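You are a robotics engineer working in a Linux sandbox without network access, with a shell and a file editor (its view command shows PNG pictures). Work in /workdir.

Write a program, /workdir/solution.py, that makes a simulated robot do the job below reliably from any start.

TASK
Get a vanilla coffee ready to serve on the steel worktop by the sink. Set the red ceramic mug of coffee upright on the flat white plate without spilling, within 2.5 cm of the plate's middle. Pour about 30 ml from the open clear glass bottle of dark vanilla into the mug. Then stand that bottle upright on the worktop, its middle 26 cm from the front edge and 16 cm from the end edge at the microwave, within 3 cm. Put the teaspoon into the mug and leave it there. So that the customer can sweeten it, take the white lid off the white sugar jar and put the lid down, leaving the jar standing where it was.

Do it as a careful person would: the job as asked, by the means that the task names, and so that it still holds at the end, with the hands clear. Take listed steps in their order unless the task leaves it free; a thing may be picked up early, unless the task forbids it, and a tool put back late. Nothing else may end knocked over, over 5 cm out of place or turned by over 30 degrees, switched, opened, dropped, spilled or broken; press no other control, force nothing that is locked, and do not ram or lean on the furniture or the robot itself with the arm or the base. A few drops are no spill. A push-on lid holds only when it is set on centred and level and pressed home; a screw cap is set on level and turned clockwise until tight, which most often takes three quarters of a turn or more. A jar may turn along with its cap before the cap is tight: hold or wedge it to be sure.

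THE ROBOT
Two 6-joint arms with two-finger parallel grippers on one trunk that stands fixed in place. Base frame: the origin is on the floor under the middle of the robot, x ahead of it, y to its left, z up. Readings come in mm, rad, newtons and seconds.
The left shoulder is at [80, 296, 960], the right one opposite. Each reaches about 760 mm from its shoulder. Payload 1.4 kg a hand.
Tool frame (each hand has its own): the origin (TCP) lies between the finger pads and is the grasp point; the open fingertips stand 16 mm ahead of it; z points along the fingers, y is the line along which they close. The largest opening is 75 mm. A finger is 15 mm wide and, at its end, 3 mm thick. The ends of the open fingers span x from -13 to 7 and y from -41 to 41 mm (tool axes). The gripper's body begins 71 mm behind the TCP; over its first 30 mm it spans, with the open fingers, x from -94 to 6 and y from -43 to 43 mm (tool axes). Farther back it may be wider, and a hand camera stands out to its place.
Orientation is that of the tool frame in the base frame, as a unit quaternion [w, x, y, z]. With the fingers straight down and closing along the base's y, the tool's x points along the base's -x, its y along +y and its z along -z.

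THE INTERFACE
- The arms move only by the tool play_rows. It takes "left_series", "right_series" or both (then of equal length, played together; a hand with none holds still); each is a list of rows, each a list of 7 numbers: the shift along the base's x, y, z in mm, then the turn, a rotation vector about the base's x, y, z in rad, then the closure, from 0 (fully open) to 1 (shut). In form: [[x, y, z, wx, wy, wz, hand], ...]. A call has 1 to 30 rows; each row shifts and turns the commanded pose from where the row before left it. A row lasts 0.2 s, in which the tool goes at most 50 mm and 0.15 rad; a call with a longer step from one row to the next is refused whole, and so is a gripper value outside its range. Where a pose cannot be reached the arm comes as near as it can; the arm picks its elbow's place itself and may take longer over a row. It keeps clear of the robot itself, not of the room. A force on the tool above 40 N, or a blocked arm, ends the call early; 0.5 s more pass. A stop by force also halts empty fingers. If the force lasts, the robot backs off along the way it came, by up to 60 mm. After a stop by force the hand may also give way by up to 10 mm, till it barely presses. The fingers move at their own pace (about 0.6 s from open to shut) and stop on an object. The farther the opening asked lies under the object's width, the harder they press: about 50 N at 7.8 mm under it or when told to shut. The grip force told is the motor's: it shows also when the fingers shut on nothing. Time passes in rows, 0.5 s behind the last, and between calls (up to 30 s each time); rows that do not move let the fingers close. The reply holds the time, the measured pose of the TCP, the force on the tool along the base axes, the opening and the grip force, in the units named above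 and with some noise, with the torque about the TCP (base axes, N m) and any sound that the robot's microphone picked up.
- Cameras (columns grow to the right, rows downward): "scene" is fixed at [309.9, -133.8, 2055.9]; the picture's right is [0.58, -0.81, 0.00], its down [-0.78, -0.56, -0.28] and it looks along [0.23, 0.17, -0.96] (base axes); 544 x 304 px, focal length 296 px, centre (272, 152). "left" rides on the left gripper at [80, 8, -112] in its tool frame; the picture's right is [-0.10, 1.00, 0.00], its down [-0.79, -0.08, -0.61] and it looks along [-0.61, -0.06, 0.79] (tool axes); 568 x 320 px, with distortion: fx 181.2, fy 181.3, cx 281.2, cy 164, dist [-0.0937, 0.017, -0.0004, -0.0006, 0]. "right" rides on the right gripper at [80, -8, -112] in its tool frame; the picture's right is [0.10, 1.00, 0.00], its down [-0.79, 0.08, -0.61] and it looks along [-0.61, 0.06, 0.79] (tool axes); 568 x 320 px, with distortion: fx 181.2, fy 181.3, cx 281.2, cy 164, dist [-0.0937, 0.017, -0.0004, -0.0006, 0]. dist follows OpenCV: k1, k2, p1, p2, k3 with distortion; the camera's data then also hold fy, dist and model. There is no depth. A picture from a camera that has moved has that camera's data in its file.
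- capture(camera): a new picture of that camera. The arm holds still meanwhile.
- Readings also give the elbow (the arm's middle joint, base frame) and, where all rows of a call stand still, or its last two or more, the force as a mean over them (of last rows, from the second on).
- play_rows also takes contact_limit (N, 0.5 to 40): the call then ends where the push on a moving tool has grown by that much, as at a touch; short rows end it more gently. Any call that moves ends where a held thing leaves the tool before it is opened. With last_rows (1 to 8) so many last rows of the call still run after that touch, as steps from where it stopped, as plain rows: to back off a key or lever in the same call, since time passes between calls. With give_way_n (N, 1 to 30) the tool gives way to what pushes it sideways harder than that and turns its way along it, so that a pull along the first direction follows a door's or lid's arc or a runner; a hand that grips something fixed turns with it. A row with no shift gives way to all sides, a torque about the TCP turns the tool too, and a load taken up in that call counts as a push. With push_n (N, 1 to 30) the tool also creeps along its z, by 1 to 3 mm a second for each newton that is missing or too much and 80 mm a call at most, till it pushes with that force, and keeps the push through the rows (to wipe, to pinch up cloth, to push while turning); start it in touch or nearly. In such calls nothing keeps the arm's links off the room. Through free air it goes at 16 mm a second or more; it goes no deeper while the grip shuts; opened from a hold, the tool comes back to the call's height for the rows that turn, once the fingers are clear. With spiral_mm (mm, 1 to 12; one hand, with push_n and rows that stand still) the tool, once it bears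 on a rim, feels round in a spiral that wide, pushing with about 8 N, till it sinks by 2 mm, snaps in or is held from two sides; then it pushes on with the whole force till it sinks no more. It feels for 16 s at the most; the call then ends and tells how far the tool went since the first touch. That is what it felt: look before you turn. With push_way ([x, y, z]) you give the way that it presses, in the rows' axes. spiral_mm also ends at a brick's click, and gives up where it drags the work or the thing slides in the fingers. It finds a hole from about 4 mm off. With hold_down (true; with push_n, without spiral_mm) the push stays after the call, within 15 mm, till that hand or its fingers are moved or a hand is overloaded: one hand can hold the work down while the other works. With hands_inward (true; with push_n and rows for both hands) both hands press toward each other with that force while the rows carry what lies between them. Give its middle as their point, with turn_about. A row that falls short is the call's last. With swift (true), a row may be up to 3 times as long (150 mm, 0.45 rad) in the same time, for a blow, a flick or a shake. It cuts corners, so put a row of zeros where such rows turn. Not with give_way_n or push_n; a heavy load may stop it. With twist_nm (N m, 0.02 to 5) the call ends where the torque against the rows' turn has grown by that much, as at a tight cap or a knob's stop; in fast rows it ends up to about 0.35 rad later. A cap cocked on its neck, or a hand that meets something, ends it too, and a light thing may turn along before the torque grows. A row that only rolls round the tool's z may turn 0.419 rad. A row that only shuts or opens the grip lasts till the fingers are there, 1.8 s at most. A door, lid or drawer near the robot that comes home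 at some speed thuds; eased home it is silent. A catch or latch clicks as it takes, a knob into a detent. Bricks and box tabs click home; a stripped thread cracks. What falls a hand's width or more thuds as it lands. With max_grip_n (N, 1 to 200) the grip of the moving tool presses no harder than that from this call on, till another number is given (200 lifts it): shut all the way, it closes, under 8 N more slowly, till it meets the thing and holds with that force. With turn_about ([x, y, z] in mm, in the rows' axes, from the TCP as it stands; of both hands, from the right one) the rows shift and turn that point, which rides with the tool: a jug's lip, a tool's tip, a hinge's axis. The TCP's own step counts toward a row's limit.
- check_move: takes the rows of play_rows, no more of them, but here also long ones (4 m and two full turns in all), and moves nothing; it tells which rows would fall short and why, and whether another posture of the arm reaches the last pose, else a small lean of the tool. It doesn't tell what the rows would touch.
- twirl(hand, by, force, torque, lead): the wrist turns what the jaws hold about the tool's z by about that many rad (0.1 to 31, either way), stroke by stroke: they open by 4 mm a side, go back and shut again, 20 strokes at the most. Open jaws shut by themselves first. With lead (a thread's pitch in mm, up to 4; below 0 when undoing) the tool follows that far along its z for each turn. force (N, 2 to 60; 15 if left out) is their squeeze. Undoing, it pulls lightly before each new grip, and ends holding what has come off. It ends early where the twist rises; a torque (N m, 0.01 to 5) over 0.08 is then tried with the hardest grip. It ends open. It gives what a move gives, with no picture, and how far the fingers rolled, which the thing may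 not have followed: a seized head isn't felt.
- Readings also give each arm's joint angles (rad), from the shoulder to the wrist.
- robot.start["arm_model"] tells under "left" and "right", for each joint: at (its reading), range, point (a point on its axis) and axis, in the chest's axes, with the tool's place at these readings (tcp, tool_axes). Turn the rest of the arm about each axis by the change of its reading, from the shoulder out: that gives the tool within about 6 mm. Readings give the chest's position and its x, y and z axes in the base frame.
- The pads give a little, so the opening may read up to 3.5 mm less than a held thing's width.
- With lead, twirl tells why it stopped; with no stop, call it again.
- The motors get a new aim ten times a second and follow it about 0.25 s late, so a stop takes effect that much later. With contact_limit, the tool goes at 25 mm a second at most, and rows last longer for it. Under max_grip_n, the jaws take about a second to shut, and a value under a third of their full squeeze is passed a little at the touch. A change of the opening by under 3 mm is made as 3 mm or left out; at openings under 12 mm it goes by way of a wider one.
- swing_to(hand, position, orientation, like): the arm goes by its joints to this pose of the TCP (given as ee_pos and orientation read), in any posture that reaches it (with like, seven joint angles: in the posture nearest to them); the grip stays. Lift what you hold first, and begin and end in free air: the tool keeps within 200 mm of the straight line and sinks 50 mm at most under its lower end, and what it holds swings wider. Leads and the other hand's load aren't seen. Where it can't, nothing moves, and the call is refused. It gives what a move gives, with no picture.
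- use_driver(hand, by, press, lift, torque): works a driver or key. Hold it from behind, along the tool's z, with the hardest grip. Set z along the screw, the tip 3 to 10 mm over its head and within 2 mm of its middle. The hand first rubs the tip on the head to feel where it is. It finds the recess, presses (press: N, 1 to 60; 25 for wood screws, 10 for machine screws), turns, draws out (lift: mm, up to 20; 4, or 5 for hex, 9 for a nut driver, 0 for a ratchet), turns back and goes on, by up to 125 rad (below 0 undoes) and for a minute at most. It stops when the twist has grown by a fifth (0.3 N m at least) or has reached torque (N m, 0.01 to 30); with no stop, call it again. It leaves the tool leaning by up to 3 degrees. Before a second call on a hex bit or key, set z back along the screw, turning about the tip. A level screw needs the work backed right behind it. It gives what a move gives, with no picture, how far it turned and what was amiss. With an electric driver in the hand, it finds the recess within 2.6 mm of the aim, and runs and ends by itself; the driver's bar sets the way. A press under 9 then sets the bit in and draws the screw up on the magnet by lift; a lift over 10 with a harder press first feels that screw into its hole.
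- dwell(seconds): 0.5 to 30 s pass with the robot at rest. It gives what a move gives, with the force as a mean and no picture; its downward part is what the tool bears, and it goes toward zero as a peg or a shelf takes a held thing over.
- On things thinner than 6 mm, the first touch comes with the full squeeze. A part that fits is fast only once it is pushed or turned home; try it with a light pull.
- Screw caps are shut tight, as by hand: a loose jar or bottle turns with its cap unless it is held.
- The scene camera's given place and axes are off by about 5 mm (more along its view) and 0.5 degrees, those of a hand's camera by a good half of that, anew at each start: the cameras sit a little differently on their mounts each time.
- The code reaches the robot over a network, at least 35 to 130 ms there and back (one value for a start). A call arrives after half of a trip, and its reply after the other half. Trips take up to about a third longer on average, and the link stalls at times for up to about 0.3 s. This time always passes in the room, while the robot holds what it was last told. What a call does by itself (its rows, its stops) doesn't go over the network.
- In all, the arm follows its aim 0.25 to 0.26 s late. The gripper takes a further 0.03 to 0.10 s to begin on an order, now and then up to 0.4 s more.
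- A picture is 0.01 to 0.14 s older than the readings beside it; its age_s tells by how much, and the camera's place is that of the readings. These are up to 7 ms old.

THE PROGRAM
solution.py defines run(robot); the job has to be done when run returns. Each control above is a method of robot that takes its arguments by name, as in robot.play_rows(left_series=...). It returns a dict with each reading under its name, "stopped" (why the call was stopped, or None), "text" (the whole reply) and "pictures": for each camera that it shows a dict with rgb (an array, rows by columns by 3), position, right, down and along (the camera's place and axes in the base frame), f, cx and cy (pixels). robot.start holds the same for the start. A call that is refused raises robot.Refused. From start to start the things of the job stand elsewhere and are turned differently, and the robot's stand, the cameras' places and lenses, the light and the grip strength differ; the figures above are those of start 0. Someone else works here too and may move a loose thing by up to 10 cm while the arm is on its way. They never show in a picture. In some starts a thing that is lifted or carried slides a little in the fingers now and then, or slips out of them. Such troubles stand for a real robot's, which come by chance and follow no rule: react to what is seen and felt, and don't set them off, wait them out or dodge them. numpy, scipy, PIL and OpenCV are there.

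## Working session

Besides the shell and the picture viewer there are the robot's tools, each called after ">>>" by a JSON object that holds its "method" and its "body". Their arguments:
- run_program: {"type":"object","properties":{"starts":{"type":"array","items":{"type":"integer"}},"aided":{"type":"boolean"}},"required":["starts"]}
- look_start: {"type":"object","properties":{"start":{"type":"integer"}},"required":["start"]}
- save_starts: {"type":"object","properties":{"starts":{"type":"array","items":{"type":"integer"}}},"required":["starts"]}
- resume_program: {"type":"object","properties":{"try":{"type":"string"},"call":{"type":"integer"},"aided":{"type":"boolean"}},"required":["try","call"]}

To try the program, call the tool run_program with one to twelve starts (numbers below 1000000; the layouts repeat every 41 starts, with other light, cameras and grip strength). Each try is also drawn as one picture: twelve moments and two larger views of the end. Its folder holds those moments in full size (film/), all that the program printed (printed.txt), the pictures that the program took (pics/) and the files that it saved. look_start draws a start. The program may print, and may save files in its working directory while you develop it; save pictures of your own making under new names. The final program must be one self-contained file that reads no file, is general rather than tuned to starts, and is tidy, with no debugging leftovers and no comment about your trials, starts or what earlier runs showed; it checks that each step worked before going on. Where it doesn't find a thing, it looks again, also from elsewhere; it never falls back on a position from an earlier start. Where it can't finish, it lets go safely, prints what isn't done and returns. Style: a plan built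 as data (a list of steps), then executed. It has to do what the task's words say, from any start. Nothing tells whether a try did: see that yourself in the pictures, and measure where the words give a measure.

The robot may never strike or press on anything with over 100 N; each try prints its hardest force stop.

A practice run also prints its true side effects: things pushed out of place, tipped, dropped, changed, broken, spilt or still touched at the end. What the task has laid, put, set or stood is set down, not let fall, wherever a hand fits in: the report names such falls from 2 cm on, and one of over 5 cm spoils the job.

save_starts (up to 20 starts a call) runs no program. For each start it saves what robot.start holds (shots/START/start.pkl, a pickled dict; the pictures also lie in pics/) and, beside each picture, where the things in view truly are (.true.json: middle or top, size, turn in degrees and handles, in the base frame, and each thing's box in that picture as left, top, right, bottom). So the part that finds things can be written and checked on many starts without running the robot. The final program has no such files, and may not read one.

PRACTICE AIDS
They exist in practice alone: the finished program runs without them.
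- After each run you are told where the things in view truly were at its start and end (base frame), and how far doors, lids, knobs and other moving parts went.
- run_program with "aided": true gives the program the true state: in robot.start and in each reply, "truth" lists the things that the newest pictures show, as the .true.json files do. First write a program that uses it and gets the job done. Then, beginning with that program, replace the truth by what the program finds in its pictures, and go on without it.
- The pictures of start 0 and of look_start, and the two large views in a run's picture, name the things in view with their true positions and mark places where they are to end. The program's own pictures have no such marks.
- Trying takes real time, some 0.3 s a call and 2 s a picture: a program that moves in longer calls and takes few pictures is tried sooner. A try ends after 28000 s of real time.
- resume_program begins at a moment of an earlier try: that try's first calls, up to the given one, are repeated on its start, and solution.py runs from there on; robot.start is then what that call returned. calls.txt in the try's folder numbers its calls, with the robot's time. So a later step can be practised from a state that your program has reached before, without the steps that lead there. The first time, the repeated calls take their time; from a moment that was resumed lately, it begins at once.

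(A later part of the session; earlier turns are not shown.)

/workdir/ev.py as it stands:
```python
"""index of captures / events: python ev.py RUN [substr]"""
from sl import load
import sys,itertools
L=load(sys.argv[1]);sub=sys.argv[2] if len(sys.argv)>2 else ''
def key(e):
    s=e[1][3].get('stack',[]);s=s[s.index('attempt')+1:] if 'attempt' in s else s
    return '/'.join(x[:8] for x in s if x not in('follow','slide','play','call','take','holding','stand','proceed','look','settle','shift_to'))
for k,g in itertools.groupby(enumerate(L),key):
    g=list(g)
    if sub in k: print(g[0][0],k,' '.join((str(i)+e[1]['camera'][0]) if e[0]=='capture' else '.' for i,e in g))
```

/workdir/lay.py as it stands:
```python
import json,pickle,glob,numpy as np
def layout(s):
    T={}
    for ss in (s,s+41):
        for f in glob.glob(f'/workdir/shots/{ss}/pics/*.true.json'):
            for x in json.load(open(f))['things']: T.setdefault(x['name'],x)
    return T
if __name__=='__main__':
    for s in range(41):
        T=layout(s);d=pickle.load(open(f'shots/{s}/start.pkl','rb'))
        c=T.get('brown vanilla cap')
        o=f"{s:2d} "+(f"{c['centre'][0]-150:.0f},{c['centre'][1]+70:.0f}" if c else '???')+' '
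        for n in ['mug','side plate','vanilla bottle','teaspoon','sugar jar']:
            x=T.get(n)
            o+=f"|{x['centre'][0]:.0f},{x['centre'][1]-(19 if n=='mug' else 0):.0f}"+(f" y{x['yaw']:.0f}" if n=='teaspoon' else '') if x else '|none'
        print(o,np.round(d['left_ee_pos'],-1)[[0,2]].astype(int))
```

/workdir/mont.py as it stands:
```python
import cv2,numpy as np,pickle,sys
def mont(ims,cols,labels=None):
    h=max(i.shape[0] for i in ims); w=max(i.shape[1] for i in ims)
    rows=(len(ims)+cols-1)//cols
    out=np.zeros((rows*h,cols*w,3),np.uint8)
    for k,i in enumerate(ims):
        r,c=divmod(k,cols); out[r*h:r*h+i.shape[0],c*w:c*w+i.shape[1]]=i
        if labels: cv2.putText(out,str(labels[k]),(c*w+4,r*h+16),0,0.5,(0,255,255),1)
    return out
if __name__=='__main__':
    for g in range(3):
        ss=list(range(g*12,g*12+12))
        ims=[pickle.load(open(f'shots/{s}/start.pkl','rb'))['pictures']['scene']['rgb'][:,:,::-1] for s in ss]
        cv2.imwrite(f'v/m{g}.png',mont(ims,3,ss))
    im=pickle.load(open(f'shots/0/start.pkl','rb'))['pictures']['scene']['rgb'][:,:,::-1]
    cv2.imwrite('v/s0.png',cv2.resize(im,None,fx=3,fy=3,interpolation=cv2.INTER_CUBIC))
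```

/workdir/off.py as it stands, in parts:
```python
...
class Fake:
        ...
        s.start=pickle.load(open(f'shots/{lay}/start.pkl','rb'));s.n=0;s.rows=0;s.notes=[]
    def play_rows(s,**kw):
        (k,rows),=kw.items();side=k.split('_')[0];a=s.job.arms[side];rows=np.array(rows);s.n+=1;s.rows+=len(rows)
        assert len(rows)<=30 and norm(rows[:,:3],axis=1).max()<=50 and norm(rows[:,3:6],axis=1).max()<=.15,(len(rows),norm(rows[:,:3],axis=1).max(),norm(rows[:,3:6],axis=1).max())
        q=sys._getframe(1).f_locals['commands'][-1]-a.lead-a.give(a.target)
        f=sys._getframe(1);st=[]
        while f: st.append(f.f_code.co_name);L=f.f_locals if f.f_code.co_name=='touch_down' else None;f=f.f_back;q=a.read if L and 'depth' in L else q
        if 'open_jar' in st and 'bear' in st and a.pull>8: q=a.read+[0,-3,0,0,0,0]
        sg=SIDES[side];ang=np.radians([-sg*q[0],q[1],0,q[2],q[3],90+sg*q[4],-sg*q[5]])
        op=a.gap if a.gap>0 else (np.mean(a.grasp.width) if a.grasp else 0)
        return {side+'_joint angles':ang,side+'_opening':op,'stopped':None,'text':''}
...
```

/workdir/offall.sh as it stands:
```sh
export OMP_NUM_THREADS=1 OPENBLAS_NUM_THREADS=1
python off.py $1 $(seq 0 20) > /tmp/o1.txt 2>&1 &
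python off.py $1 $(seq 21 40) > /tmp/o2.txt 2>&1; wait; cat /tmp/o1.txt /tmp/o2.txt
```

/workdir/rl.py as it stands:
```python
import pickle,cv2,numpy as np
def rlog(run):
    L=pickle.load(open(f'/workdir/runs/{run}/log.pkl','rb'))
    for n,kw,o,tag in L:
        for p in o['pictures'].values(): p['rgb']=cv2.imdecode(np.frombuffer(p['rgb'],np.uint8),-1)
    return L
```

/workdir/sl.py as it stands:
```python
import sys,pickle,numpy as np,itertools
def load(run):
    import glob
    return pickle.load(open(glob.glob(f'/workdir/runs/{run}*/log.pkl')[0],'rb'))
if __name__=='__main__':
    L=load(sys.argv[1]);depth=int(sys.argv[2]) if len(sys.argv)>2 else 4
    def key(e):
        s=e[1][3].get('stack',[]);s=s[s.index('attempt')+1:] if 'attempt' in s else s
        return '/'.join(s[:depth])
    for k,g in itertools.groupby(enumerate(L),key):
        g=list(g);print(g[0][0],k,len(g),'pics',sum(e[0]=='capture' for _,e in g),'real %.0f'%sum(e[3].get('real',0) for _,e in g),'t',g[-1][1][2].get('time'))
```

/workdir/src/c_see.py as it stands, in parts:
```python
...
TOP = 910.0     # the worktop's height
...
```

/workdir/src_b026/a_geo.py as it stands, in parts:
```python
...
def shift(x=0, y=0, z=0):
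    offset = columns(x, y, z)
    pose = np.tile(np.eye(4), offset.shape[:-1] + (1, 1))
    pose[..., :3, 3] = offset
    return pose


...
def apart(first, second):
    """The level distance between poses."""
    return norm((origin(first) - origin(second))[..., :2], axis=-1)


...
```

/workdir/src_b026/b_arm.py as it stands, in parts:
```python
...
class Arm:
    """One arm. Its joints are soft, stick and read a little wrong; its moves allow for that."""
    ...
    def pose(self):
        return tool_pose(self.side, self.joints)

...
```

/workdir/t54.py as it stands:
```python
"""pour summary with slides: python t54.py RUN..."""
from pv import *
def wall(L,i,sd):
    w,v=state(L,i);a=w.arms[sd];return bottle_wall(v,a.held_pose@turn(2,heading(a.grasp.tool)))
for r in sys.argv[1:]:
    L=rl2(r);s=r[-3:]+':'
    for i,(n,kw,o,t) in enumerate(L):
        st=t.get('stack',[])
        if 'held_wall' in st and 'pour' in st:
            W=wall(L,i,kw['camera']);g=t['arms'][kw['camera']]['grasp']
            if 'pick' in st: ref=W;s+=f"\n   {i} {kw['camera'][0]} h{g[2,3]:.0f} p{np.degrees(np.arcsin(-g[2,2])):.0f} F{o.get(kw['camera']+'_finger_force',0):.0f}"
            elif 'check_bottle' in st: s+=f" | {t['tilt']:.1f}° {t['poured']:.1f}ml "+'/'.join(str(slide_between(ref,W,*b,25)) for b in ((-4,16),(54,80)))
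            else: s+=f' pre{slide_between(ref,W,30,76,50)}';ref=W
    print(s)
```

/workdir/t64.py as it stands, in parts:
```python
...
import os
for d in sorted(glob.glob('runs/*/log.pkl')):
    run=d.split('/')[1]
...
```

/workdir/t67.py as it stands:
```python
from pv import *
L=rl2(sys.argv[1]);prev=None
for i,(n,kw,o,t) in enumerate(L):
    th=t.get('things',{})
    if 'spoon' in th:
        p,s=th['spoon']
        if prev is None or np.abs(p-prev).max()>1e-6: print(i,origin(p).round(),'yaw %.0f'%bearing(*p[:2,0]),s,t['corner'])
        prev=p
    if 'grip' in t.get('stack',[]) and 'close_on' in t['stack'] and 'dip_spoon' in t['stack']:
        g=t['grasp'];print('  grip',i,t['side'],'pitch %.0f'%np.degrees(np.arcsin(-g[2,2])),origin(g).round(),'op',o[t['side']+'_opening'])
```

```bash
cd /workdir && (nohup bash offall.sh 5 > /tmp/offall5.txt 2>&1 &); cp -r src src_b028; echo ok
```

```text
ok
```

>>> {"method": "run_program", "body": {"starts": [853,828,1231,1234,1237,1240,1243,1246,1250,1254,1257,1262]}}

```text
start 853: the program ran to its end; ended at 694 s after 450 calls; force stops 1, the hardest at 40 N; side effects: none; picture: runs/028_start853/film.png
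truly, at the start (base frame, mm): mug middle [498.0, -357.0, 957.0], turned 90.0 degrees; side plate middle [530.0, -131.0, 920.0], turned 90.0 degrees; vanilla bottle middle [574.0, 34.0, 987.0], turned -179.0 degrees; left back counter worktop top [612.0, -27.0, 910.0], turned -90.0 degrees; teaspoon middle [321.0, -169.0, 917.0], turned -82.0 degrees; sugar jar middle [472.0, 77.0, 978.0], turned -139.0 degrees; brown vanilla cap middle [450.0, 280.0, 918.0], turned 90.0 degrees; microwave power dial middle [480.0, 497.0, 1045.0], turned to 180.0 degrees (shut 0.0, open 180.0); microwave timer dial middle [480.0, 497.0, 948.0], turned to 0.0 degrees (shut 0.0, open 300.0); white sugar lid middle [472.0, 77.0, 1044.0], turned -139.0 degrees
truly, at the end (base frame, mm): mug middle [527.0, -125.0, 964.0], turned 132.0 degrees; side plate middle [530.0, -131.0, 920.0], turned 90.0 degrees; vanilla bottle middle [568.0, 184.0, 987.0], turned -157.0 degrees; left back counter worktop top [612.0, -27.0, 910.0], turned -90.0 degrees; teaspoon middle [556.0, -134.0, 985.0], turned -163.0 degrees; sugar jar middle [475.0, 70.0, 978.0], turned -139.0 degrees; microwave power dial middle [480.0, 497.0, 1045.0], turned to 180.0 degrees (shut 0.0, open 180.0); brown vanilla cap middle [450.0, 280.0, 918.0], turned 90.0 degrees; microwave timer dial middle [480.0, 497.0, 948.0], turned to 0.0 degrees (shut 0.0, open 300.0)
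truly, parts that move: microwave power dial turns from 0 (shut) to 180 (open) degrees: 180 at the start, 180 to 180 on the way, 180 at the end; microwave timer dial turns from 0 (shut) to 300 (open) degrees: 0 at the start, 0 to 0 on the way, 0 at the end; washing-up liquid pump slides from 0 (shut) to 14 (open) mm: -0 at the start, -0 to -0 on the way, -0 at the end; tap spout turns from 0 (shut) to 60 (open) degrees: 0 at the start, 0 to 0 on the way, 0 at the end
Trouble (set the mug on the plate): the right arm was stopped: stopped in row 3 (right hand): the held thing left the tool; the commanded pose is now the measured one
Trouble (set the mug on the plate): the right arm was stopped: stopped in row 6 (right hand): the held thing left the tool; the commanded pose is now the measured one
Trouble (pour 30 ml of vanilla into the mug): the right arm was stopped: stopped in row 8 (right hand): the held thing left the tool; the commanded pose is now the measured one
Trouble (put the teaspoon into the mug): the right arm was stopped: stopped in row 1 (right hand): the force on the tool passed its limit at 40 N (the readings are from after the stop); the commanded pose is now the measured one
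Trouble (take the lid off the sugar jar): the jar has slid in the fingers
All is done.
calls 451 real 2418 cpu 94

start 828: the program ran to its end; ended at 704 s after 437 calls; force stops 0; side effects: none; picture: runs/028_start828/film.png
truly, at the start (base frame, mm): mug middle [546.0, -114.0, 957.0], turned 90.0 degrees; side plate middle [705.0, 56.0, 920.0], turned -90.0 degrees; vanilla bottle middle [666.0, 362.0, 987.0], turned -24.0 degrees; left back counter worktop top [762.0, 223.0, 910.0], turned -90.0 degrees; teaspoon middle [487.0, 71.0, 917.0], turned -86.0 degrees; white sugar lid middle [564.0, 294.0, 1044.0], turned 65.0 degrees; brown vanilla cap middle [600.0, 530.0, 918.0], turned 90.0 degrees; back counter cupboard door middle [501.0, 278.0, 515.0], turned to 0.0 degrees (shut 0.0, open 94.0)
truly, at the end (base frame, mm): mug middle [703.0, 61.0, 964.0], turned 62.0 degrees; side plate middle [705.0, 56.0, 920.0], turned -91.0 degrees; vanilla bottle middle [703.0, 435.0, 987.0], turned 37.0 degrees; left back counter worktop top [762.0, 223.0, 910.0], turned -90.0 degrees; teaspoon middle [714.0, 39.0, 986.0], turned 157.0 degrees; sugar jar middle [564.0, 291.0, 978.0], turned 70.0 degrees; white sugar lid middle [530.0, 231.0, 925.0], turned 179.0 degrees
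truly, parts that move: back counter cupboard door turns from 0 (shut) to 94 (open) degrees: 0 at the start, 0 to 0 on the way, 0 at the end; washing-up liquid pump slides from 0 (shut) to 14 (open) mm: -0 at the start, -0 to -0 on the way, -0 at the end; microwave power dial turns from 0 (shut) to 180 (open) degrees: 180 at the start, 180 to 180 on the way, 180 at the end; microwave timer dial turns from 0 (shut) to 300 (open) degrees: 0 at the start, 0 to 0 on the way, 0 at the end; tap spout turns from 0 (shut) to 60 (open) degrees: 0 at the start, 0 to 0 on the way, 0 at the end
Trouble (put the teaspoon into the mug): something has been moved
Trouble (take the lid off the sugar jar): the jar has slid in the fingers
Trouble (take the lid off the sugar jar): the jar has slid in the fingers
All is done.
calls 438 real 2529 cpu 62

start 1231: the program ran to its end; ended at 463 s after 291 calls; force stops 0; side effects: none; picture: runs/028_start1231/film.png
truly, at the start (base frame, mm): mug middle [536.0, -268.0, 957.0], turned 90.0 degrees; side plate middle [530.0, -42.0, 920.0], turned 90.0 degrees; vanilla bottle middle [669.0, 230.0, 987.0], turned 53.0 degrees; left back counter worktop top [612.0, -27.0, 910.0], turned -90.0 degrees; teaspoon middle [346.0, -144.0, 917.0], turned -101.0 degrees; sugar jar middle [463.0, 185.0, 978.0], turned 46.0 degrees; brown vanilla cap middle [450.0, 280.0, 918.0], turned 90.0 degrees; white sugar lid middle [463.0, 185.0, 1044.0], turned 46.0 degrees; microwave power dial middle [480.0, 497.0, 1045.0], turned to 180.0 degrees (shut 0.0, open 180.0); microwave timer dial middle [480.0, 497.0, 948.0], turned to 0.0 degrees (shut 0.0, open 300.0)
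truly, at the end (base frame, mm): mug middle [533.0, -32.0, 964.0], turned 114.0 degrees; side plate middle [530.0, -42.0, 920.0], turned 90.0 degrees; vanilla bottle middle [546.0, 188.0, 987.0], turned 74.0 degrees; left back counter worktop top [612.0, -27.0, 910.0], turned -90.0 degrees; teaspoon middle [558.0, -38.0, 987.0], turned -149.0 degrees; sugar jar middle [468.0, 189.0, 978.0], turned 53.0 degrees; white sugar lid middle [350.0, 255.0, 925.0], turned 174.0 degrees; microwave power dial middle [480.0, 497.0, 1045.0], turned to 180.0 degrees (shut 0.0, open 180.0); brown vanilla cap middle [450.0, 280.0, 918.0], turned 90.0 degrees; microwave timer dial middle [480.0, 497.0, 948.0], turned to 0.0 degrees (shut 0.0, open 300.0)
truly, parts that move: microwave power dial turns from 0 (shut) to 180 (open) degrees: 180 at the start, 180 to 180 on the way, 180 at the end; microwave timer dial turns from 0 (shut) to 300 (open) degrees: 0 at the start, 0 to 0 on the way, 0 at the end; washing-up liquid pump slides from 0 (shut) to 14 (open) mm: -0 at the start, -0 to -0 on the way, -0 at the end
Trouble (pour 30 ml of vanilla into the mug): the bottle has slid in the fingers
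All is done.
calls 292 real 1805 cpu 51

start 1234: the program ran to its end; ended at 419 s after 263 calls; force stops 0; side effects: none; picture: runs/028_start1234/film.png
truly, at the start (base frame, mm): mug middle [566.0, -180.0, 957.0], turned 90.0 degrees; side plate middle [680.0, 16.0, 920.0], turned 90.0 degrees; vanilla bottle middle [765.0, 177.0, 987.0], turned 63.0 degrees; left back counter worktop top [762.0, 123.0, 910.0], turned -90.0 degrees; teaspoon middle [534.0, -10.0, 917.0], turned -87.0 degrees; sugar jar middle [577.0, 259.0, 978.0], turned 117.0 degrees; white sugar lid middle [577.0, 259.0, 1044.0], turned 117.0 degrees; brown vanilla cap middle [600.0, 430.0, 918.0], turned 90.0 degrees; back counter cupboard door middle [501.0, 178.0, 515.0], turned to 0.0 degrees (shut 0.0, open 94.0); microwave timer dial middle [630.0, 647.0, 948.0], turned to 0.0 degrees (shut 0.0, open 300.0)
truly, at the end (base frame, mm): mug middle [681.0, 19.0, 964.0], turned 29.0 degrees; side plate middle [680.0, 16.0, 920.0], turned 90.0 degrees; vanilla bottle middle [709.0, 342.0, 987.0], turned 25.0 degrees; left back counter worktop top [762.0, 123.0, 910.0], turned -90.0 degrees; teaspoon middle [685.0, -7.0, 989.0], turned 151.0 degrees; sugar jar middle [576.0, 253.0, 978.0], turned 117.0 degrees
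truly, parts that move: back counter cupboard door turns from 0 (shut) to 94 (open) degrees: 0 at the start, 0 to 0 on the way, 0 at the end; microwave timer dial turns from 0 (shut) to 300 (open) degrees: 0 at the start, 0 to 0 on the way, 0 at the end; washing-up liquid pump slides from 0 (shut) to 14 (open) mm: -0 at the start, -0 to -0 on the way, -0 at the end; microwave power dial turns from 0 (shut) to 180 (open) degrees: 180 at the start, 180 to 180 on the way, 180 at the end
All is done.
calls 264 real 1591 cpu 29

start 1237: the program ran to its end; ended at 347 s after 219 calls; force stops 0; side effects: none; picture: runs/028_start1237/film.png
truly, at the start (base frame, mm): mug middle [536.0, -214.0, 957.0], turned 90.0 degrees; side plate middle [530.0, -38.0, 920.0], turned 90.0 degrees; vanilla bottle middle [594.0, 115.0, 987.0], turned 107.0 degrees; left back counter worktop top [612.0, -27.0, 910.0], turned -90.0 degrees; teaspoon middle [396.0, -219.0, 917.0], turned 115.0 degrees; sugar jar middle [400.0, 183.0, 978.0], turned -19.0 degrees; white sugar lid middle [400.0, 183.0, 1044.0], turned -19.0 degrees; brown vanilla cap middle [450.0, 280.0, 918.0], turned 90.0 degrees; microwave power dial middle [480.0, 497.0, 1045.0], turned to 180.0 degrees (shut 0.0, open 180.0); microwave timer dial middle [480.0, 497.0, 948.0], turned to 0.0 degrees (shut 0.0, open 300.0)
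truly, at the end (base frame, mm): mug middle [527.0, -28.0, 964.0], turned 120.0 degrees; side plate middle [530.0, -38.0, 920.0], turned 90.0 degrees; vanilla bottle middle [564.0, 201.0, 987.0], turned 146.0 degrees; left back counter worktop top [612.0, -27.0, 910.0], turned -90.0 degrees; teaspoon middle [548.0, -30.0, 985.0], turned -153.0 degrees; sugar jar middle [399.0, 186.0, 978.0], turned -17.0 degrees; white sugar lid middle [358.0, 289.0, 925.0], turned 126.0 degrees; microwave power dial middle [480.0, 497.0, 1045.0], turned to 180.0 degrees (shut 0.0, open 180.0); brown vanilla cap middle [450.0, 280.0, 918.0], turned 90.0 degrees; microwave timer dial middle [480.0, 497.0, 948.0], turned to 0.0 degrees (shut 0.0, open 300.0)
truly, parts that move: microwave power dial turns from 0 (shut) to 180 (open) degrees: 180 at the start, 180 to 180 on the way, 180 at the end; microwave timer dial turns from 0 (shut) to 300 (open) degrees: 0 at the start, 0 to 0 on the way, 0 at the end; washing-up liquid pump slides from 0 (shut) to 14 (open) mm: -0 at the start, -0 to -0 on the way, -0 at the end
All is done.
calls 220 real 1395 cpu 33

start 1240: the program ran to its end; ended at 371 s after 239 calls; force stops 0; side effects: none; picture: runs/028_start1240/film.png
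truly, at the start (base frame, mm): mug middle [646.0, -323.0, 957.0], turned 90.0 degrees; side plate middle [619.0, -140.0, 920.0], turned 90.0 degrees; vanilla bottle middle [794.0, 73.0, 987.0], turned -176.0 degrees; left back counter worktop top [662.0, -77.0, 910.0], turned -90.0 degrees; teaspoon middle [463.0, -331.0, 917.0], turned -74.0 degrees; sugar jar middle [444.0, 3.0, 978.0], turned 0.0 degrees; brown vanilla cap middle [500.0, 230.0, 918.0], turned 90.0 degrees; microwave timer dial middle [530.0, 446.0, 948.0], turned to 0.0 degrees (shut 0.0, open 300.0); white sugar lid middle [444.0, 3.0, 1044.0], turned 0.0 degrees; microwave power dial middle [530.0, 446.0, 1045.0], turned to 180.0 degrees (shut 0.0, open 180.0); back counter cupboard door middle [401.0, -22.0, 515.0], turned to 0.0 degrees (shut 0.0, open 94.0)
truly, at the end (base frame, mm): mug middle [617.0, -131.0, 964.0], turned 122.0 degrees; side plate middle [619.0, -140.0, 920.0], turned 90.0 degrees; vanilla bottle middle [608.0, 138.0, 987.0], turned -158.0 degrees; left back counter worktop top [662.0, -77.0, 910.0], turned -90.0 degrees; teaspoon middle [648.0, -140.0, 988.0], turned -163.0 degrees; sugar jar middle [443.0, 3.0, 978.0], turned -1.0 degrees; microwave power dial middle [530.0, 446.0, 1045.0], turned to 180.0 degrees (shut 0.0, open 180.0); brown vanilla cap middle [500.0, 230.0, 918.0], turned 90.0 degrees; microwave timer dial middle [530.0, 446.0, 948.0], turned to 0.0 degrees (shut 0.0, open 300.0); white sugar lid middle [476.0, 119.0, 925.0], turned 60.0 degrees
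truly, parts that move: microwave timer dial turns from 0 (shut) to 300 (open) degrees: 0 at the start, 0 to 0 on the way, 0 at the end; microwave power dial turns from 0 (shut) to 180 (open) degrees: 180 at the start, 180 to 180 on the way, 180 at the end; back counter cupboard door turns from 0 (shut) to 94 (open) degrees: 0 at the start, 0 to 0 on the way, 0 at the end; washing-up liquid pump slides from 0 (shut) to 14 (open) mm: -0 at the start, -0 to -0 on the way, -0 at the end
All is done.
calls 240 real 1479 cpu 33

start 1243: the program ran to its end; ended at 263 s after 192 calls; force stops 0; side effects: none; picture: runs/028_start1243/film.png
truly, at the start (base frame, mm): mug middle [681.0, -295.0, 957.0], turned 90.0 degrees; side plate middle [637.0, -40.0, 920.0], turned 90.0 degrees; vanilla bottle middle [682.0, 149.0, 987.0], turned -133.0 degrees; left back counter worktop top [662.0, 23.0, 910.0], turned -90.0 degrees; teaspoon middle [415.0, -187.0, 917.0], turned -64.0 degrees; sugar jar middle [448.0, 131.0, 978.0], turned 100.0 degrees; brown vanilla cap middle [500.0, 330.0, 918.0], turned 90.0 degrees; white sugar lid middle [448.0, 131.0, 1044.0], turned 100.0 degrees; microwave timer dial middle [530.0, 547.0, 948.0], turned to 0.0 degrees (shut 0.0, open 300.0); back counter cupboard door middle [401.0, 78.0, 515.0], turned to 0.0 degrees (shut 0.0, open 94.0)
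truly, at the end (base frame, mm): mug middle [643.0, -26.0, 964.0], turned 108.0 degrees; side plate middle [637.0, -40.0, 920.0], turned 90.0 degrees; vanilla bottle middle [617.0, 232.0, 987.0], turned -125.0 degrees; left back counter worktop top [662.0, 23.0, 910.0], turned -90.0 degrees; teaspoon middle [664.0, -33.0, 985.0], turned -150.0 degrees; sugar jar middle [445.0, 133.0, 978.0], turned 95.0 degrees; brown vanilla cap middle [500.0, 330.0, 918.0], turned 90.0 degrees; microwave power dial middle [530.0, 547.0, 1045.0], turned to 180.0 degrees (shut 0.0, open 180.0); white sugar lid middle [436.0, -26.0, 925.0], turned 133.0 degrees; microwave timer dial middle [530.0, 547.0, 948.0], turned to 0.0 degrees (shut 0.0, open 300.0)
truly, parts that move: microwave timer dial turns from 0 (shut) to 300 (open) degrees: 0 at the start, 0 to 0 on the way, 0 at the end; back counter cupboard door turns from 0 (shut) to 94 (open) degrees: 0 at the start, 0 to 0 on the way, 0 at the end; microwave power dial turns from 0 (shut) to 180 (open) degrees: 180 at the start, 180 to 180 on the way, 180 at the end; tap spout turns from 0 (shut) to 60 (open) degrees: 0 at the start, 0 to 0 on the way, 0 at the end; washing-up liquid pump slides from 0 (shut) to 14 (open) mm: -0 at the start, -0 to -0 on the way, -0 at the end
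All is done.
calls 193 real 1197 cpu 25

start 1246: the program ran to its end; ended at 461 s after 301 calls; force stops 0; side effects: none; picture: runs/028_start1246/film.png
truly, at the start (base frame, mm): mug middle [491.0, -265.0, 957.0], turned 90.0 degrees; side plate middle [580.0, -93.0, 920.0], turned 90.0 degrees; vanilla bottle middle [595.0, 91.0, 987.0], turned 152.0 degrees; left back counter worktop top [662.0, 23.0, 910.0], turned -90.0 degrees; teaspoon middle [386.0, -153.0, 917.0], turned -114.0 degrees; sugar jar middle [431.0, -23.0, 978.0], turned 0.0 degrees; brown vanilla cap middle [500.0, 330.0, 918.0], turned 90.0 degrees; white sugar lid middle [431.0, -23.0, 1044.0], turned 0.0 degrees; microwave timer dial middle [530.0, 547.0, 948.0], turned to 0.0 degrees (shut 0.0, open 300.0); back counter cupboard door middle [401.0, 78.0, 515.0], turned to 0.0 degrees (shut 0.0, open 94.0)
truly, at the end (base frame, mm): mug middle [571.0, -88.0, 964.0], turned 75.0 degrees; side plate middle [580.0, -93.0, 920.0], turned 90.0 degrees; vanilla bottle middle [620.0, 239.0, 987.0], turned -179.0 degrees; left back counter worktop top [662.0, 23.0, 910.0], turned -90.0 degrees; teaspoon middle [578.0, -99.0, 983.0], turned -163.0 degrees; sugar jar middle [427.0, -26.0, 978.0], turned 0.0 degrees; white sugar lid middle [444.0, -195.0, 925.0], turned -63.0 degrees; brown vanilla cap middle [500.0, 330.0, 918.0], turned 90.0 degrees; microwave power dial middle [530.0, 547.0, 1045.0], turned to 180.0 degrees (shut 0.0, open 180.0); microwave timer dial middle [530.0, 547.0, 948.0], turned to 0.0 degrees (shut 0.0, open 300.0)
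truly, parts that move: microwave timer dial turns from 0 (shut) to 300 (open) degrees: 0 at the start, 0 to 0 on the way, 0 at the end; back counter cupboard door turns from 0 (shut) to 94 (open) degrees: 0 at the start, 0 to 0 on the way, 0 at the end; microwave power dial turns from 0 (shut) to 180 (open) degrees: 180 at the start, 180 to 180 on the way, 180 at the end; washing-up liquid pump slides from 0 (shut) to 14 (open) mm: -0 at the start, -0 to -0 on the way, -0 at the end
Trouble (set the mug on the plate): the mug has slid in the fingers
All is done.
calls 302 real 1652 cpu 48

start 1250: the program ran to its end; ended at 329 s after 214 calls; force stops 0; side effects: none; picture: runs/028_start1250/film.png
truly, at the start (base frame, mm): mug middle [526.0, -300.0, 957.0], turned 90.0 degrees; side plate middle [571.0, -128.0, 920.0], turned 89.0 degrees; vanilla bottle middle [675.0, 151.0, 987.0], turned -146.0 degrees; left back counter worktop top [662.0, 23.0, 910.0], turned -90.0 degrees; teaspoon middle [436.0, -241.0, 917.0], turned 95.0 degrees; sugar jar middle [467.0, 48.0, 978.0], turned 102.0 degrees; brown vanilla cap middle [500.0, 330.0, 918.0], turned 90.0 degrees; white sugar lid middle [467.0, 48.0, 1044.0], turned 102.0 degrees; microwave timer dial middle [530.0, 547.0, 948.0], turned to 0.0 degrees (shut 0.0, open 300.0); back counter cupboard door middle [401.0, 78.0, 515.0], turned to 0.0 degrees (shut 0.0, open 94.0)
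truly, at the end (base frame, mm): mug middle [562.0, -121.0, 964.0], turned 128.0 degrees; side plate middle [571.0, -128.0, 920.0], turned 89.0 degrees; vanilla bottle middle [609.0, 235.0, 987.0], turned -149.0 degrees; left back counter worktop top [662.0, 23.0, 910.0], turned -90.0 degrees; teaspoon middle [592.0, -127.0, 986.0], turned -166.0 degrees; sugar jar middle [469.0, 51.0, 978.0], turned 97.0 degrees; white sugar lid middle [441.0, 187.0, 925.0], turned -127.0 degrees; brown vanilla cap middle [500.0, 330.0, 918.0], turned 90.0 degrees; microwave power dial middle [530.0, 547.0, 1045.0], turned to 180.0 degrees (shut 0.0, open 180.0); microwave timer dial middle [530.0, 547.0, 948.0], turned to 0.0 degrees (shut 0.0, open 300.0)
truly, parts that move: microwave timer dial turns from 0 (shut) to 300 (open) degrees: 0 at the start, 0 to 0 on the way, 0 at the end; back counter cupboard door turns from 0 (shut) to 94 (open) degrees: 0 at the start, 0 to 0 on the way, 0 at the end; microwave power dial turns from 0 (shut) to 180 (open) degrees: 180 at the start, 180 to 180 on the way, 180 at the end; washing-up liquid pump slides from 0 (shut) to 14 (open) mm: -0 at the start, -0 to -0 on the way, -0 at the end
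All is done.
calls 215 real 1474 cpu 26

start 1254: the program ran to its end; ended at 485 s after 301 calls; force stops 0; side effects: none; picture: runs/028_start1254/film.png
truly, at the start (base frame, mm): mug middle [602.0, -226.0, 957.0], turned 90.0 degrees; side plate middle [530.0, -21.0, 920.0], turned 90.0 degrees; vanilla bottle middle [646.0, 263.0, 987.0], turned 118.0 degrees; left back counter worktop top [612.0, 73.0, 910.0], turned -90.0 degrees; teaspoon middle [360.0, -98.0, 917.0], turned -115.0 degrees; sugar jar middle [393.0, 203.0, 978.0], turned 68.0 degrees; white sugar lid middle [393.0, 203.0, 1044.0], turned 68.0 degrees; brown vanilla cap middle [450.0, 380.0, 918.0], turned 90.0 degrees; microwave power dial middle [480.0, 596.0, 1045.0], turned to 180.0 degrees (shut 0.0, open 180.0); microwave timer dial middle [480.0, 596.0, 948.0], turned to 0.0 degrees (shut 0.0, open 300.0)
truly, at the end (base frame, mm): mug middle [521.0, -18.0, 964.0], turned 115.0 degrees; side plate middle [530.0, -21.0, 920.0], turned 90.0 degrees; vanilla bottle middle [574.0, 289.0, 987.0], turned -145.0 degrees; left back counter worktop top [612.0, 73.0, 910.0], turned -90.0 degrees; teaspoon middle [537.0, -24.0, 983.0], turned -155.0 degrees; sugar jar middle [391.0, 205.0, 978.0], turned 71.0 degrees; brown vanilla cap middle [450.0, 380.0, 918.0], turned 90.0 degrees; microwave power dial middle [480.0, 596.0, 1045.0], turned to 180.0 degrees (shut 0.0, open 180.0); white sugar lid middle [511.0, 181.0, 925.0], turned -176.0 degrees; microwave timer dial middle [480.0, 596.0, 948.0], turned to 0.0 degrees (shut 0.0, open 300.0)
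truly, parts that move: microwave power dial turns from 0 (shut) to 180 (open) degrees: 180 at the start, 180 to 180 on the way, 180 at the end; microwave timer dial turns from 0 (shut) to 300 (open) degrees: 0 at the start, 0 to 0 on the way, 0 at the end; washing-up liquid pump slides from 0 (shut) to 14 (open) mm: -0 at the start, -0 to -0 on the way, -0 at the end; tap spout turns from 0 (shut) to 60 (open) degrees: 0 at the start, 0 to 0 on the way, 0 at the end
Trouble (set the mug on the plate): the mug has slid in the fingers
Trouble (pour 30 ml of vanilla into the mug): the bottle has slid in the fingers
All is done.
calls 302 real 1687 cpu 72

start 1257: the program ran to its end; ended at 422 s after 271 calls; force stops 0; side effects: none; picture: runs/028_start1257/film.png
truly, at the start (base frame, mm): mug middle [620.0, -439.0, 957.0], turned 90.0 degrees; side plate middle [613.0, -190.0, 920.0], turned 90.0 degrees; vanilla bottle middle [790.0, 46.0, 987.0], turned -100.0 degrees; left back counter worktop top [612.0, -128.0, 910.0], turned -90.0 degrees; teaspoon middle [395.0, -260.0, 917.0], turned 150.0 degrees; sugar jar middle [438.0, -99.0, 978.0], turned 66.0 degrees; microwave power dial middle [480.0, 396.0, 1045.0], turned to 180.0 degrees (shut 0.0, open 180.0); microwave timer dial middle [480.0, 396.0, 948.0], turned to 0.0 degrees (shut 0.0, open 300.0); brown vanilla cap middle [450.0, 180.0, 918.0], turned 90.0 degrees; microwave door middle [508.0, 626.0, 992.0], turned to 0.0 degrees (shut 0.0, open 100.0); white sugar lid middle [438.0, -99.0, 1044.0], turned 66.0 degrees
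truly, at the end (base frame, mm): mug middle [613.0, -183.0, 964.0], turned 113.0 degrees; side plate middle [613.0, -190.0, 920.0], turned 90.0 degrees; vanilla bottle middle [558.0, 88.0, 987.0], turned -83.0 degrees; left back counter worktop top [612.0, -128.0, 910.0], turned -90.0 degrees; teaspoon middle [634.0, -197.0, 983.0], turned -168.0 degrees; sugar jar middle [436.0, -101.0, 978.0], turned 69.0 degrees; microwave power dial middle [480.0, 396.0, 1045.0], turned to 180.0 degrees (shut 0.0, open 180.0); white sugar lid middle [422.0, -231.0, 925.0], turned 1.0 degrees; microwave timer dial middle [480.0, 396.0, 948.0], turned to 0.0 degrees (shut 0.0, open 300.0); brown vanilla cap middle [450.0, 180.0, 918.0], turned 90.0 degrees; microwave door middle [508.0, 626.0, 992.0], turned to 0.0 degrees (shut 0.0, open 100.0)
truly, parts that move: microwave power dial turns from 0 (shut) to 180 (open) degrees: 180 at the start, 180 to 180 on the way, 180 at the end; microwave timer dial turns from 0 (shut) to 300 (open) degrees: 0 at the start, 0 to 0 on the way, 0 at the end; microwave door turns from 0 (shut) to 100 (open) degrees: 0 at the start, 0 to 0 on the way, 0 at the end; washing-up liquid pump slides from 0 (shut) to 14 (open) mm: -0 at the start, -0 to -0 on the way, -0 at the end; tap spout turns from 0 (shut) to 60 (open) degrees: 0 at the start, 0 to 0 on the way, 0 at the end
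Trouble (put the teaspoon into the mug): the spoon is not in sight
All is done.
calls 272 real 1527 cpu 40

start 1262: the program ran to its end; ended at 849 s after 562 calls; force stops 0; side effects: none; picture: runs/028_start1262/film.png
truly, at the start (base frame, mm): mug middle [629.0, -344.0, 957.0], turned 90.0 degrees; side plate middle [616.0, -124.0, 920.0], turned -102.0 degrees; vanilla bottle middle [728.0, 119.0, 987.0], turned 81.0 degrees; left back counter worktop top [662.0, -27.0, 910.0], turned -90.0 degrees; teaspoon middle [425.0, -225.0, 917.0], turned 43.0 degrees; sugar jar middle [436.0, 1.0, 978.0], turned -80.0 degrees; brown vanilla cap middle [500.0, 280.0, 918.0], turned 90.0 degrees; microwave timer dial middle [530.0, 497.0, 948.0], turned to 0.0 degrees (shut 0.0, open 300.0); white sugar lid middle [436.0, 1.0, 1044.0], turned -80.0 degrees
truly, at the end (base frame, mm): mug middle [617.0, -115.0, 964.0], turned 122.0 degrees; side plate middle [616.0, -124.0, 920.0], turned -102.0 degrees; vanilla bottle middle [611.0, 186.0, 987.0], turned 161.0 degrees; left back counter worktop top [662.0, -27.0, 910.0], turned -90.0 degrees; teaspoon middle [542.0, -207.0, 917.0], turned 160.0 degrees; sugar jar middle [432.0, 0.0, 978.0], turned -80.0 degrees; white sugar lid middle [442.0, 200.0, 925.0], turned -108.0 degrees; brown vanilla cap middle [500.0, 280.0, 918.0], turned 90.0 degrees; microwave power dial middle [530.0, 497.0, 1045.0], turned to 180.0 degrees (shut 0.0, open 180.0); microwave timer dial middle [530.0, 497.0, 948.0], turned to 0.0 degrees (shut 0.0, open 300.0)
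truly, parts that move: microwave timer dial turns from 0 (shut) to 300 (open) degrees: 0 at the start, 0 to 0 on the way, 0 at the end; microwave power dial turns from 0 (shut) to 180 (open) degrees: 180 at the start, 180 to 180 on the way, 180 at the end; washing-up liquid pump slides from 0 (shut) to 14 (open) mm: -0 at the start, -0 to -0 on the way, -0 at the end; tap spout turns from 0 (shut) to 60 (open) degrees: 0 at the start, 0 to 0 on the way, 0 at the end
Trouble (pour 30 ml of vanilla into the mug): nothing more arrives in the mug; the bottle may have turned in the fingers
Trouble (put the teaspoon into the mug): the right arm was stopped: stopped in row 13 (right hand): the held thing left the tool; the commanded pose is now the measured one
Trouble (put the teaspoon into the mug): the right arm was stopped: stopped in row 6 (right hand): the held thing left the tool; the commanded pose is now the measured one
Trouble (put the teaspoon into the mug): no hand can take the spoon
Trouble (put the teaspoon into the mug): no hand can take the spoon
Trouble (put the teaspoon into the mug): no hand can take the spoon
Trouble (put the teaspoon into the mug): no hand can take the spoon
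Trouble (put the teaspoon into the mug): no hand can take the spoon
Trouble (put the teaspoon into the mug): no hand can take the spoon
Trouble (put the teaspoon into the mug): no hand can take the spoon
Trouble (put the teaspoon into the mug): no hand can take the spoon
Trouble (put the teaspoon into the mug): no hand can take the spoon
Trouble (put the teaspoon into the mug): no hand can take the spoon
Trouble (put the teaspoon into the mug): no hand can take the spoon
Trouble (put the teaspoon into the mug): no hand can take the spoon
Not done: put the teaspoon into the mug
calls 563 real 3221 cpu 196
```

```bash
cd /workdir; grep -c . /tmp/offall5.txt; grep FAIL /tmp/offall5.txt; python t67.py 028_start1262 | head -20; python ev.py 028_start1262 dip_spoo | cut -c1-110 | head -30;  python t54.py 028_start{853,828,1231,1234,1237,1240,1243,1246,1250,1254,1257,1262} | cut -c1-200
```

```text
41
16 [ 464. -190.  910.] yaw 43 True [356. 348.]
230 [ 466. -191.  910.] yaw 42 True [356. 348.]
  grip 240 right pitch 90 [-84.   0.  16.] op 7.0
246 [ 416. -222.  910.] yaw 102 False [356. 348.]
252 [ 412. -215.  910.] yaw 103 True [356. 348.]
  grip 261 right pitch 70 [-104.    0.   17.] op 7.7
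265 [ 500. -196.  910.] yaw 127 False [356. 348.]
271 [ 529. -225.  910.] yaw 121 True [356. 348.]
284 [ 528. -225.  910.] yaw 121 True [356. 348.]
  grip 296 right pitch 42 [-81.  -0.  16.] op 6.6
302 [ 446. -252.  910.] yaw 173 False [356. 348.]
308 [ 450. -257.  910.] yaw 177 True [356. 348.]
  grip 320 right pitch 70 [-104.    0.   17.] op 7.3
324 [ 501. -248.  910.] yaw 179 False [356. 348.]
330 [ 501. -189.  910.] yaw 158 True [356. 348.]
343 [ 503. -191.  910.] yaw 158 True [356. 348.]
360 [ 504. -190.  910.] yaw 158 True [358. 348.]
377 [ 503. -191.  910.] yaw 159 True [356. 348.]
394 [ 506. -191.  910.] yaw 157 True [358. 348.]
411 [ 506. -191.  910.] yaw 158 True [356. 348.]
230 dip_spoo 230s
231 dip_spoo/pick/close_on/travel . 232r . 234r . 236r
237 dip_spoo/pick/close_on .
238 dip_spoo/pick/close_on/touch_do . .
240 dip_spoo/pick/close_on/grip .
241 dip_spoo/pick/lift .
242 dip_spoo/set_down/lower/carry .
243 dip_spoo/set_down/lower/touch_do . .
245 dip_spoo/set_down/let_go/relax .
246 dip_spoo/set_down/let_go/grip .
247 dip_spoo/set_down/let_go .
248 dip_spoo/review/park/travel .
249 dip_spoo/review 249s 250l 251r
252 dip_spoo/pick/close_on/travel . 253r . 255r . 257r
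258 dip_spoo/pick/close_on .
259 dip_spoo/pick/close_on/touch_do . .
261 dip_spoo/pick/close_on/grip .
262 dip_spoo/pick/lift .
263 dip_spoo/travel .
284 dip_spoo 284s
285 dip_spoo/pick/close_on/travel . 286r . 288r . 290r 291s 292l
293 dip_spoo/pick/close_on .
294 dip_spoo/pick/close_on/touch_do . .
296 dip_spoo/pick/close_on/grip .
297 dip_spoo/pick/lift .
298 dip_spoo/set_down/lower/carry .
299 dip_spoo/set_down/lower/touch_do . .
301 dip_spoo/set_down/let_go/relax .
302 dip_spoo/set_down/let_go/grip .
303 dip_spoo/set_down/let_go .
853:
   132 r h148 p30 F0
   164 r h148 p30 F0
   186 r h65 p22 F0 pre0 | 82.0° 0.0ml 1/0 | 91.0° 2.5ml 1/0 | 94.0° 15.5ml 1/-1 | 96.1° 29.6ml 2/-1
828:
   70 l h65 p22 F0 pre-1 | 94.0° 7.2ml 1/0 | 96.2° 16.9ml 2/1 | 98.1° 26.3ml 2/0
231:
   62 l h65 p22 F0 pre13
   94 r h65 p22 F0 pre0 | 94.0° 8.7ml 1/2 | 96.2° 15.9ml 1/2 | 98.3° 25.8ml 1/2 | 98.8° 31.1ml 2/2
234:
   92 l h89 p10 F0 pre1 | 91.0° 8.5ml -1/0 | 93.2° 20.5ml 0/0 | 94.3° 27.9ml 1/-1
237:
   66 r h75 p17 F0 pre1 | 91.0° 4.3ml -1/0 | 93.2° 16.5ml 1/1 | 95.1° 28.4ml 0/0
240:
   60 l h105 p3 F0
   87 r h65 p22 F0 pre1 | 91.0° 5.7ml -1/0 | 93.2° 19.4ml -1/-1 | 94.6° 27.4ml 0/0
243:
   66 l h75 p17 F0 pre1 | 94.0° 14.2ml 0/0 | 96.2° 27.8ml 0/0
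246:
   108 r h65 p22 F0 pre1 | 91.0° 2.1ml 0/-1 | 94.0° 14.0ml -1/-1 | 96.2° 28.8ml 0/0
250:
   63 l h65 p22 F0 pre1 | 91.0° 2.9ml 0/0 | 94.0° 18.2ml -2/-2 | 95.6° 30.2ml -1/-2
254:
   77 l h65 p22 F0
   109 r h65 p22 F0 pre0 | 91.0° 7.5ml 1/0 | 93.2° 15.4ml 1/-1 | 95.4° 27.7ml 1/0
257:
   70 l h105 p3 F0
   97 r h65 p22 F0 pre0 | 85.0° 1.8ml 1/1 | 94.0° 7.9ml 1/1 | 96.2° 20.8ml 0/0 | 97.3° 27.7ml 0/0
262:
   64 l h89 p10 F0 pre-1 | 91.0° 11.8ml 1/1 | 93.2° 23.7ml 1/1 | 93.8° 25.9ml 4/3
   133 r h65 p22 F0 pre0 | 92.2° 27.0ml 1/0
```

View /workdir/runs/028_start1262/film.png

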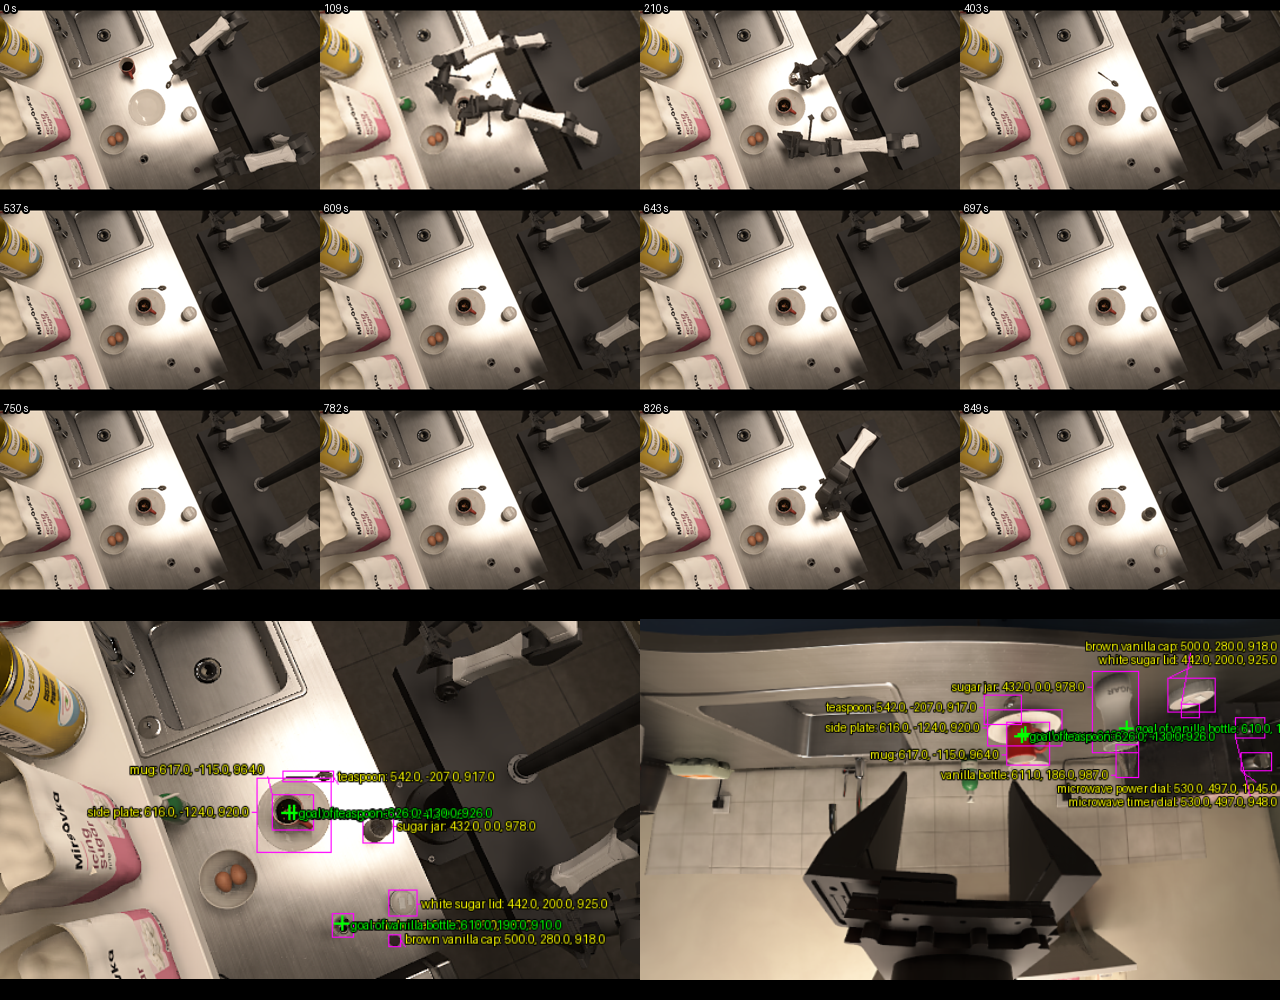

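```bash
cd /workdir && cat > t72.py <<'E'
from dv import *
from sl import load
import collections
C=collections.Counter()
for d in sorted(glob.glob('runs/*/log.pkl')):
    run=d.split('/')[1]
    if run[:3]<'019': continue
    L=load(run);prev=None;rows=0
    for i,(n,kw,o,t) in enumerate(L):
        if n!='play_rows' or 'side' not in t: continue
        h=t['held']
        if h and prev!=h and 'lift' in t['stack']: C[h,'lifts']+=1;i0=i;tt=o['time']
        if h and t['gap']==0: C[h,'rows']+=len(kw[t['side']+'_series'])
        if h and o['stopped'] and 'left the tool' in o['stopped']:
            C[h,'slips']+=1
            if h=='spoon':
                A=Arm.__new__(Arm);A.side=t['side'];A.readings=o;A.offsets=t['offsets'];P=A.pose@inv(t['grasp']);pl=t['things']['plate'][0]
                nxt=[e[3]['things']['spoon'] for e in L[i+1:i+40] if 'spoon' in e[3].get('things',{})];q=next((p for p,s in nxt if s),None)
                print(run[:3],run[9:],i,'/'.join(t['stack'][t['stack'].index('attempt')+2:-2]),'p%.0f'%np.degrees(np.arcsin(-t['grasp'][2,2])),'along %.0f'%t['grasp'][0,3],'t%.1f'%(o['time']-tt),'h%.0f'%(P[2,3]-TOP),'d%.0f'%apart(P,pl),'tilt%.0f'%np.degrees(np.arccos(P[2,2])),'->',None if q is None else (apart(q,pl).round(),apart(q@shift(-85),pl).round(),round(q[2,2],1)))
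        prev=h if t['side']==t['side'] else prev
print(sorted(C.items()))
E
python t72.py
```

```text
019 86 202 holding/pick/lift/shift_to/slide p42 along -89 t0.0 h27 d160 tilt1 -> (np.float64(161.0), np.float64(150.0), np.float64(1.0))
024 420 217 travel/proceed p70 along -104 t4.3 h65 d246 tilt26 -> (np.float64(222.0), np.float64(137.0), np.float64(1.0))
025 427 156 travel/proceed p70 along -104 t3.5 h53 d154 tilt18 -> (np.float64(114.0), np.float64(141.0), np.float64(1.0))
027 853 310 holding/pick/lift/shift_to/slide p70 along -104 t0.0 h30 d343 tilt1 -> (np.float64(345.0), np.float64(303.0), np.float64(1.0))
028 1262 263 travel/proceed p70 along -104 t3.6 h73 d141 tilt26 -> (np.float64(136.0), np.float64(180.0), np.float64(1.0))
028 1262 322 travel/proceed p70 along -104 t2.3 h35 d172 tilt17 -> (np.float64(136.0), np.float64(105.0), np.float64(1.0))
[(('bottle', 'lifts'), 163), (('bottle', 'rows'), 37427), (('bottle', 'slips'), 7), (('jar', 'lifts'), 49), (('jar', 'rows'), 3019), (('lid', 'rows'), 4275), (('mug', 'lifts'), 106), (('mug', 'rows'), 5935), (('mug', 'slips'), 9), (('open jar', 'lifts'), 44), (('open jar', 'rows'), 3010), (('spoon', 'lifts'), 128), (('spoon', 'rows'), 7919), (('spoon', 'slips'), 6)]
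```

```bash
cd /workdir && cat > t73.py <<'E'
from dv import *
from sl import load
import collections
C=collections.defaultdict(list)
for d in sorted(glob.glob('runs/*/log.pkl')):
    run=d.split('/')[1]
    if run[:3]<'019': continue
    L=load(run)
    for i,(n,kw,o,t) in enumerate(L):
        s=t.get('stack',[])
        if n=='play_rows' and 'lift' in s and 'pick' in s and 'steady' not in s and t['held']=='spoon':
            g=t['grasp'];k=i;ops=[]
            while 'let_go' not in L[k][3]['stack']:
                if L[k][0]=='play_rows': ops.append(L[k][2][t['side']+'_opening']);last=L[k]
                k+=1
            use='relay' if 'set_down' in last[3]['stack'] else 'dip'
            slip=bool(last[2]['stopped']) or ops[-1]<1.5
            C['p%.0f a%.0f %s'%(np.degrees(np.arcsin(-g[2,2])),g[0,3],use)].append(f"{run[:3]}_{run[9:]}{'!' if slip else ''}"+('(%.1f>%.1f)'%(ops[0],ops[-1]) if g[0,3]<-95 or slip else ''))
for k,v in sorted(C.items()): print(k,len(v),' '.join(x for x in v if '(' in x))
E
python t73.py; grep -n "spoon_grasp" -B1 -A3 src/e_plan.py | head -30
```

```text
247-
248:def spoon_grasp(pitch, yaw, along, cost):
249-    """Takes the spoon's handle with the fingertips on the worktop; at yaw 180 the bowl is behind."""
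250-    tool = shift(-along) @ turn(2, yaw) @ shift(3 - 9 * (pitch > 75)) @ aimed(0, pitch) @ shift(-7, 0, -16)
251-    return Grasp(tool, shift(z=45) @ tool @ shift(z=-15), shift(z=28) @ tool, 30, (1.5, 15), cost, False)
--
268-    "bottle": POURING + AT_FULL_STRETCH + BY_THE_NECK,
269:    "spoon": [spoon_grasp(pitch, yaw, 85, cost) for yaw in (180, 0)
270-              for pitch, cost in ((90, 0), (80, 0), (70, 1), (55, 2), (42, 4))] +
271:             [spoon_grasp(70, 180, 100, 5), spoon_grasp(64, 180, 101, 6)],
272-    "jar": [HOLDING],
273-    "open jar": [HOLDING],
274-    "lid": [side_grasp(pitch, 19, 0, 66, 25, (58, 70), cost, lift=42)Traceback (most recent call last):
  File "/workdir/t73.py", line 13, in <module>
    while 'let_go' not in L[k][3]['stack']:
                          ~^^^
IndexError: list index out of range
```

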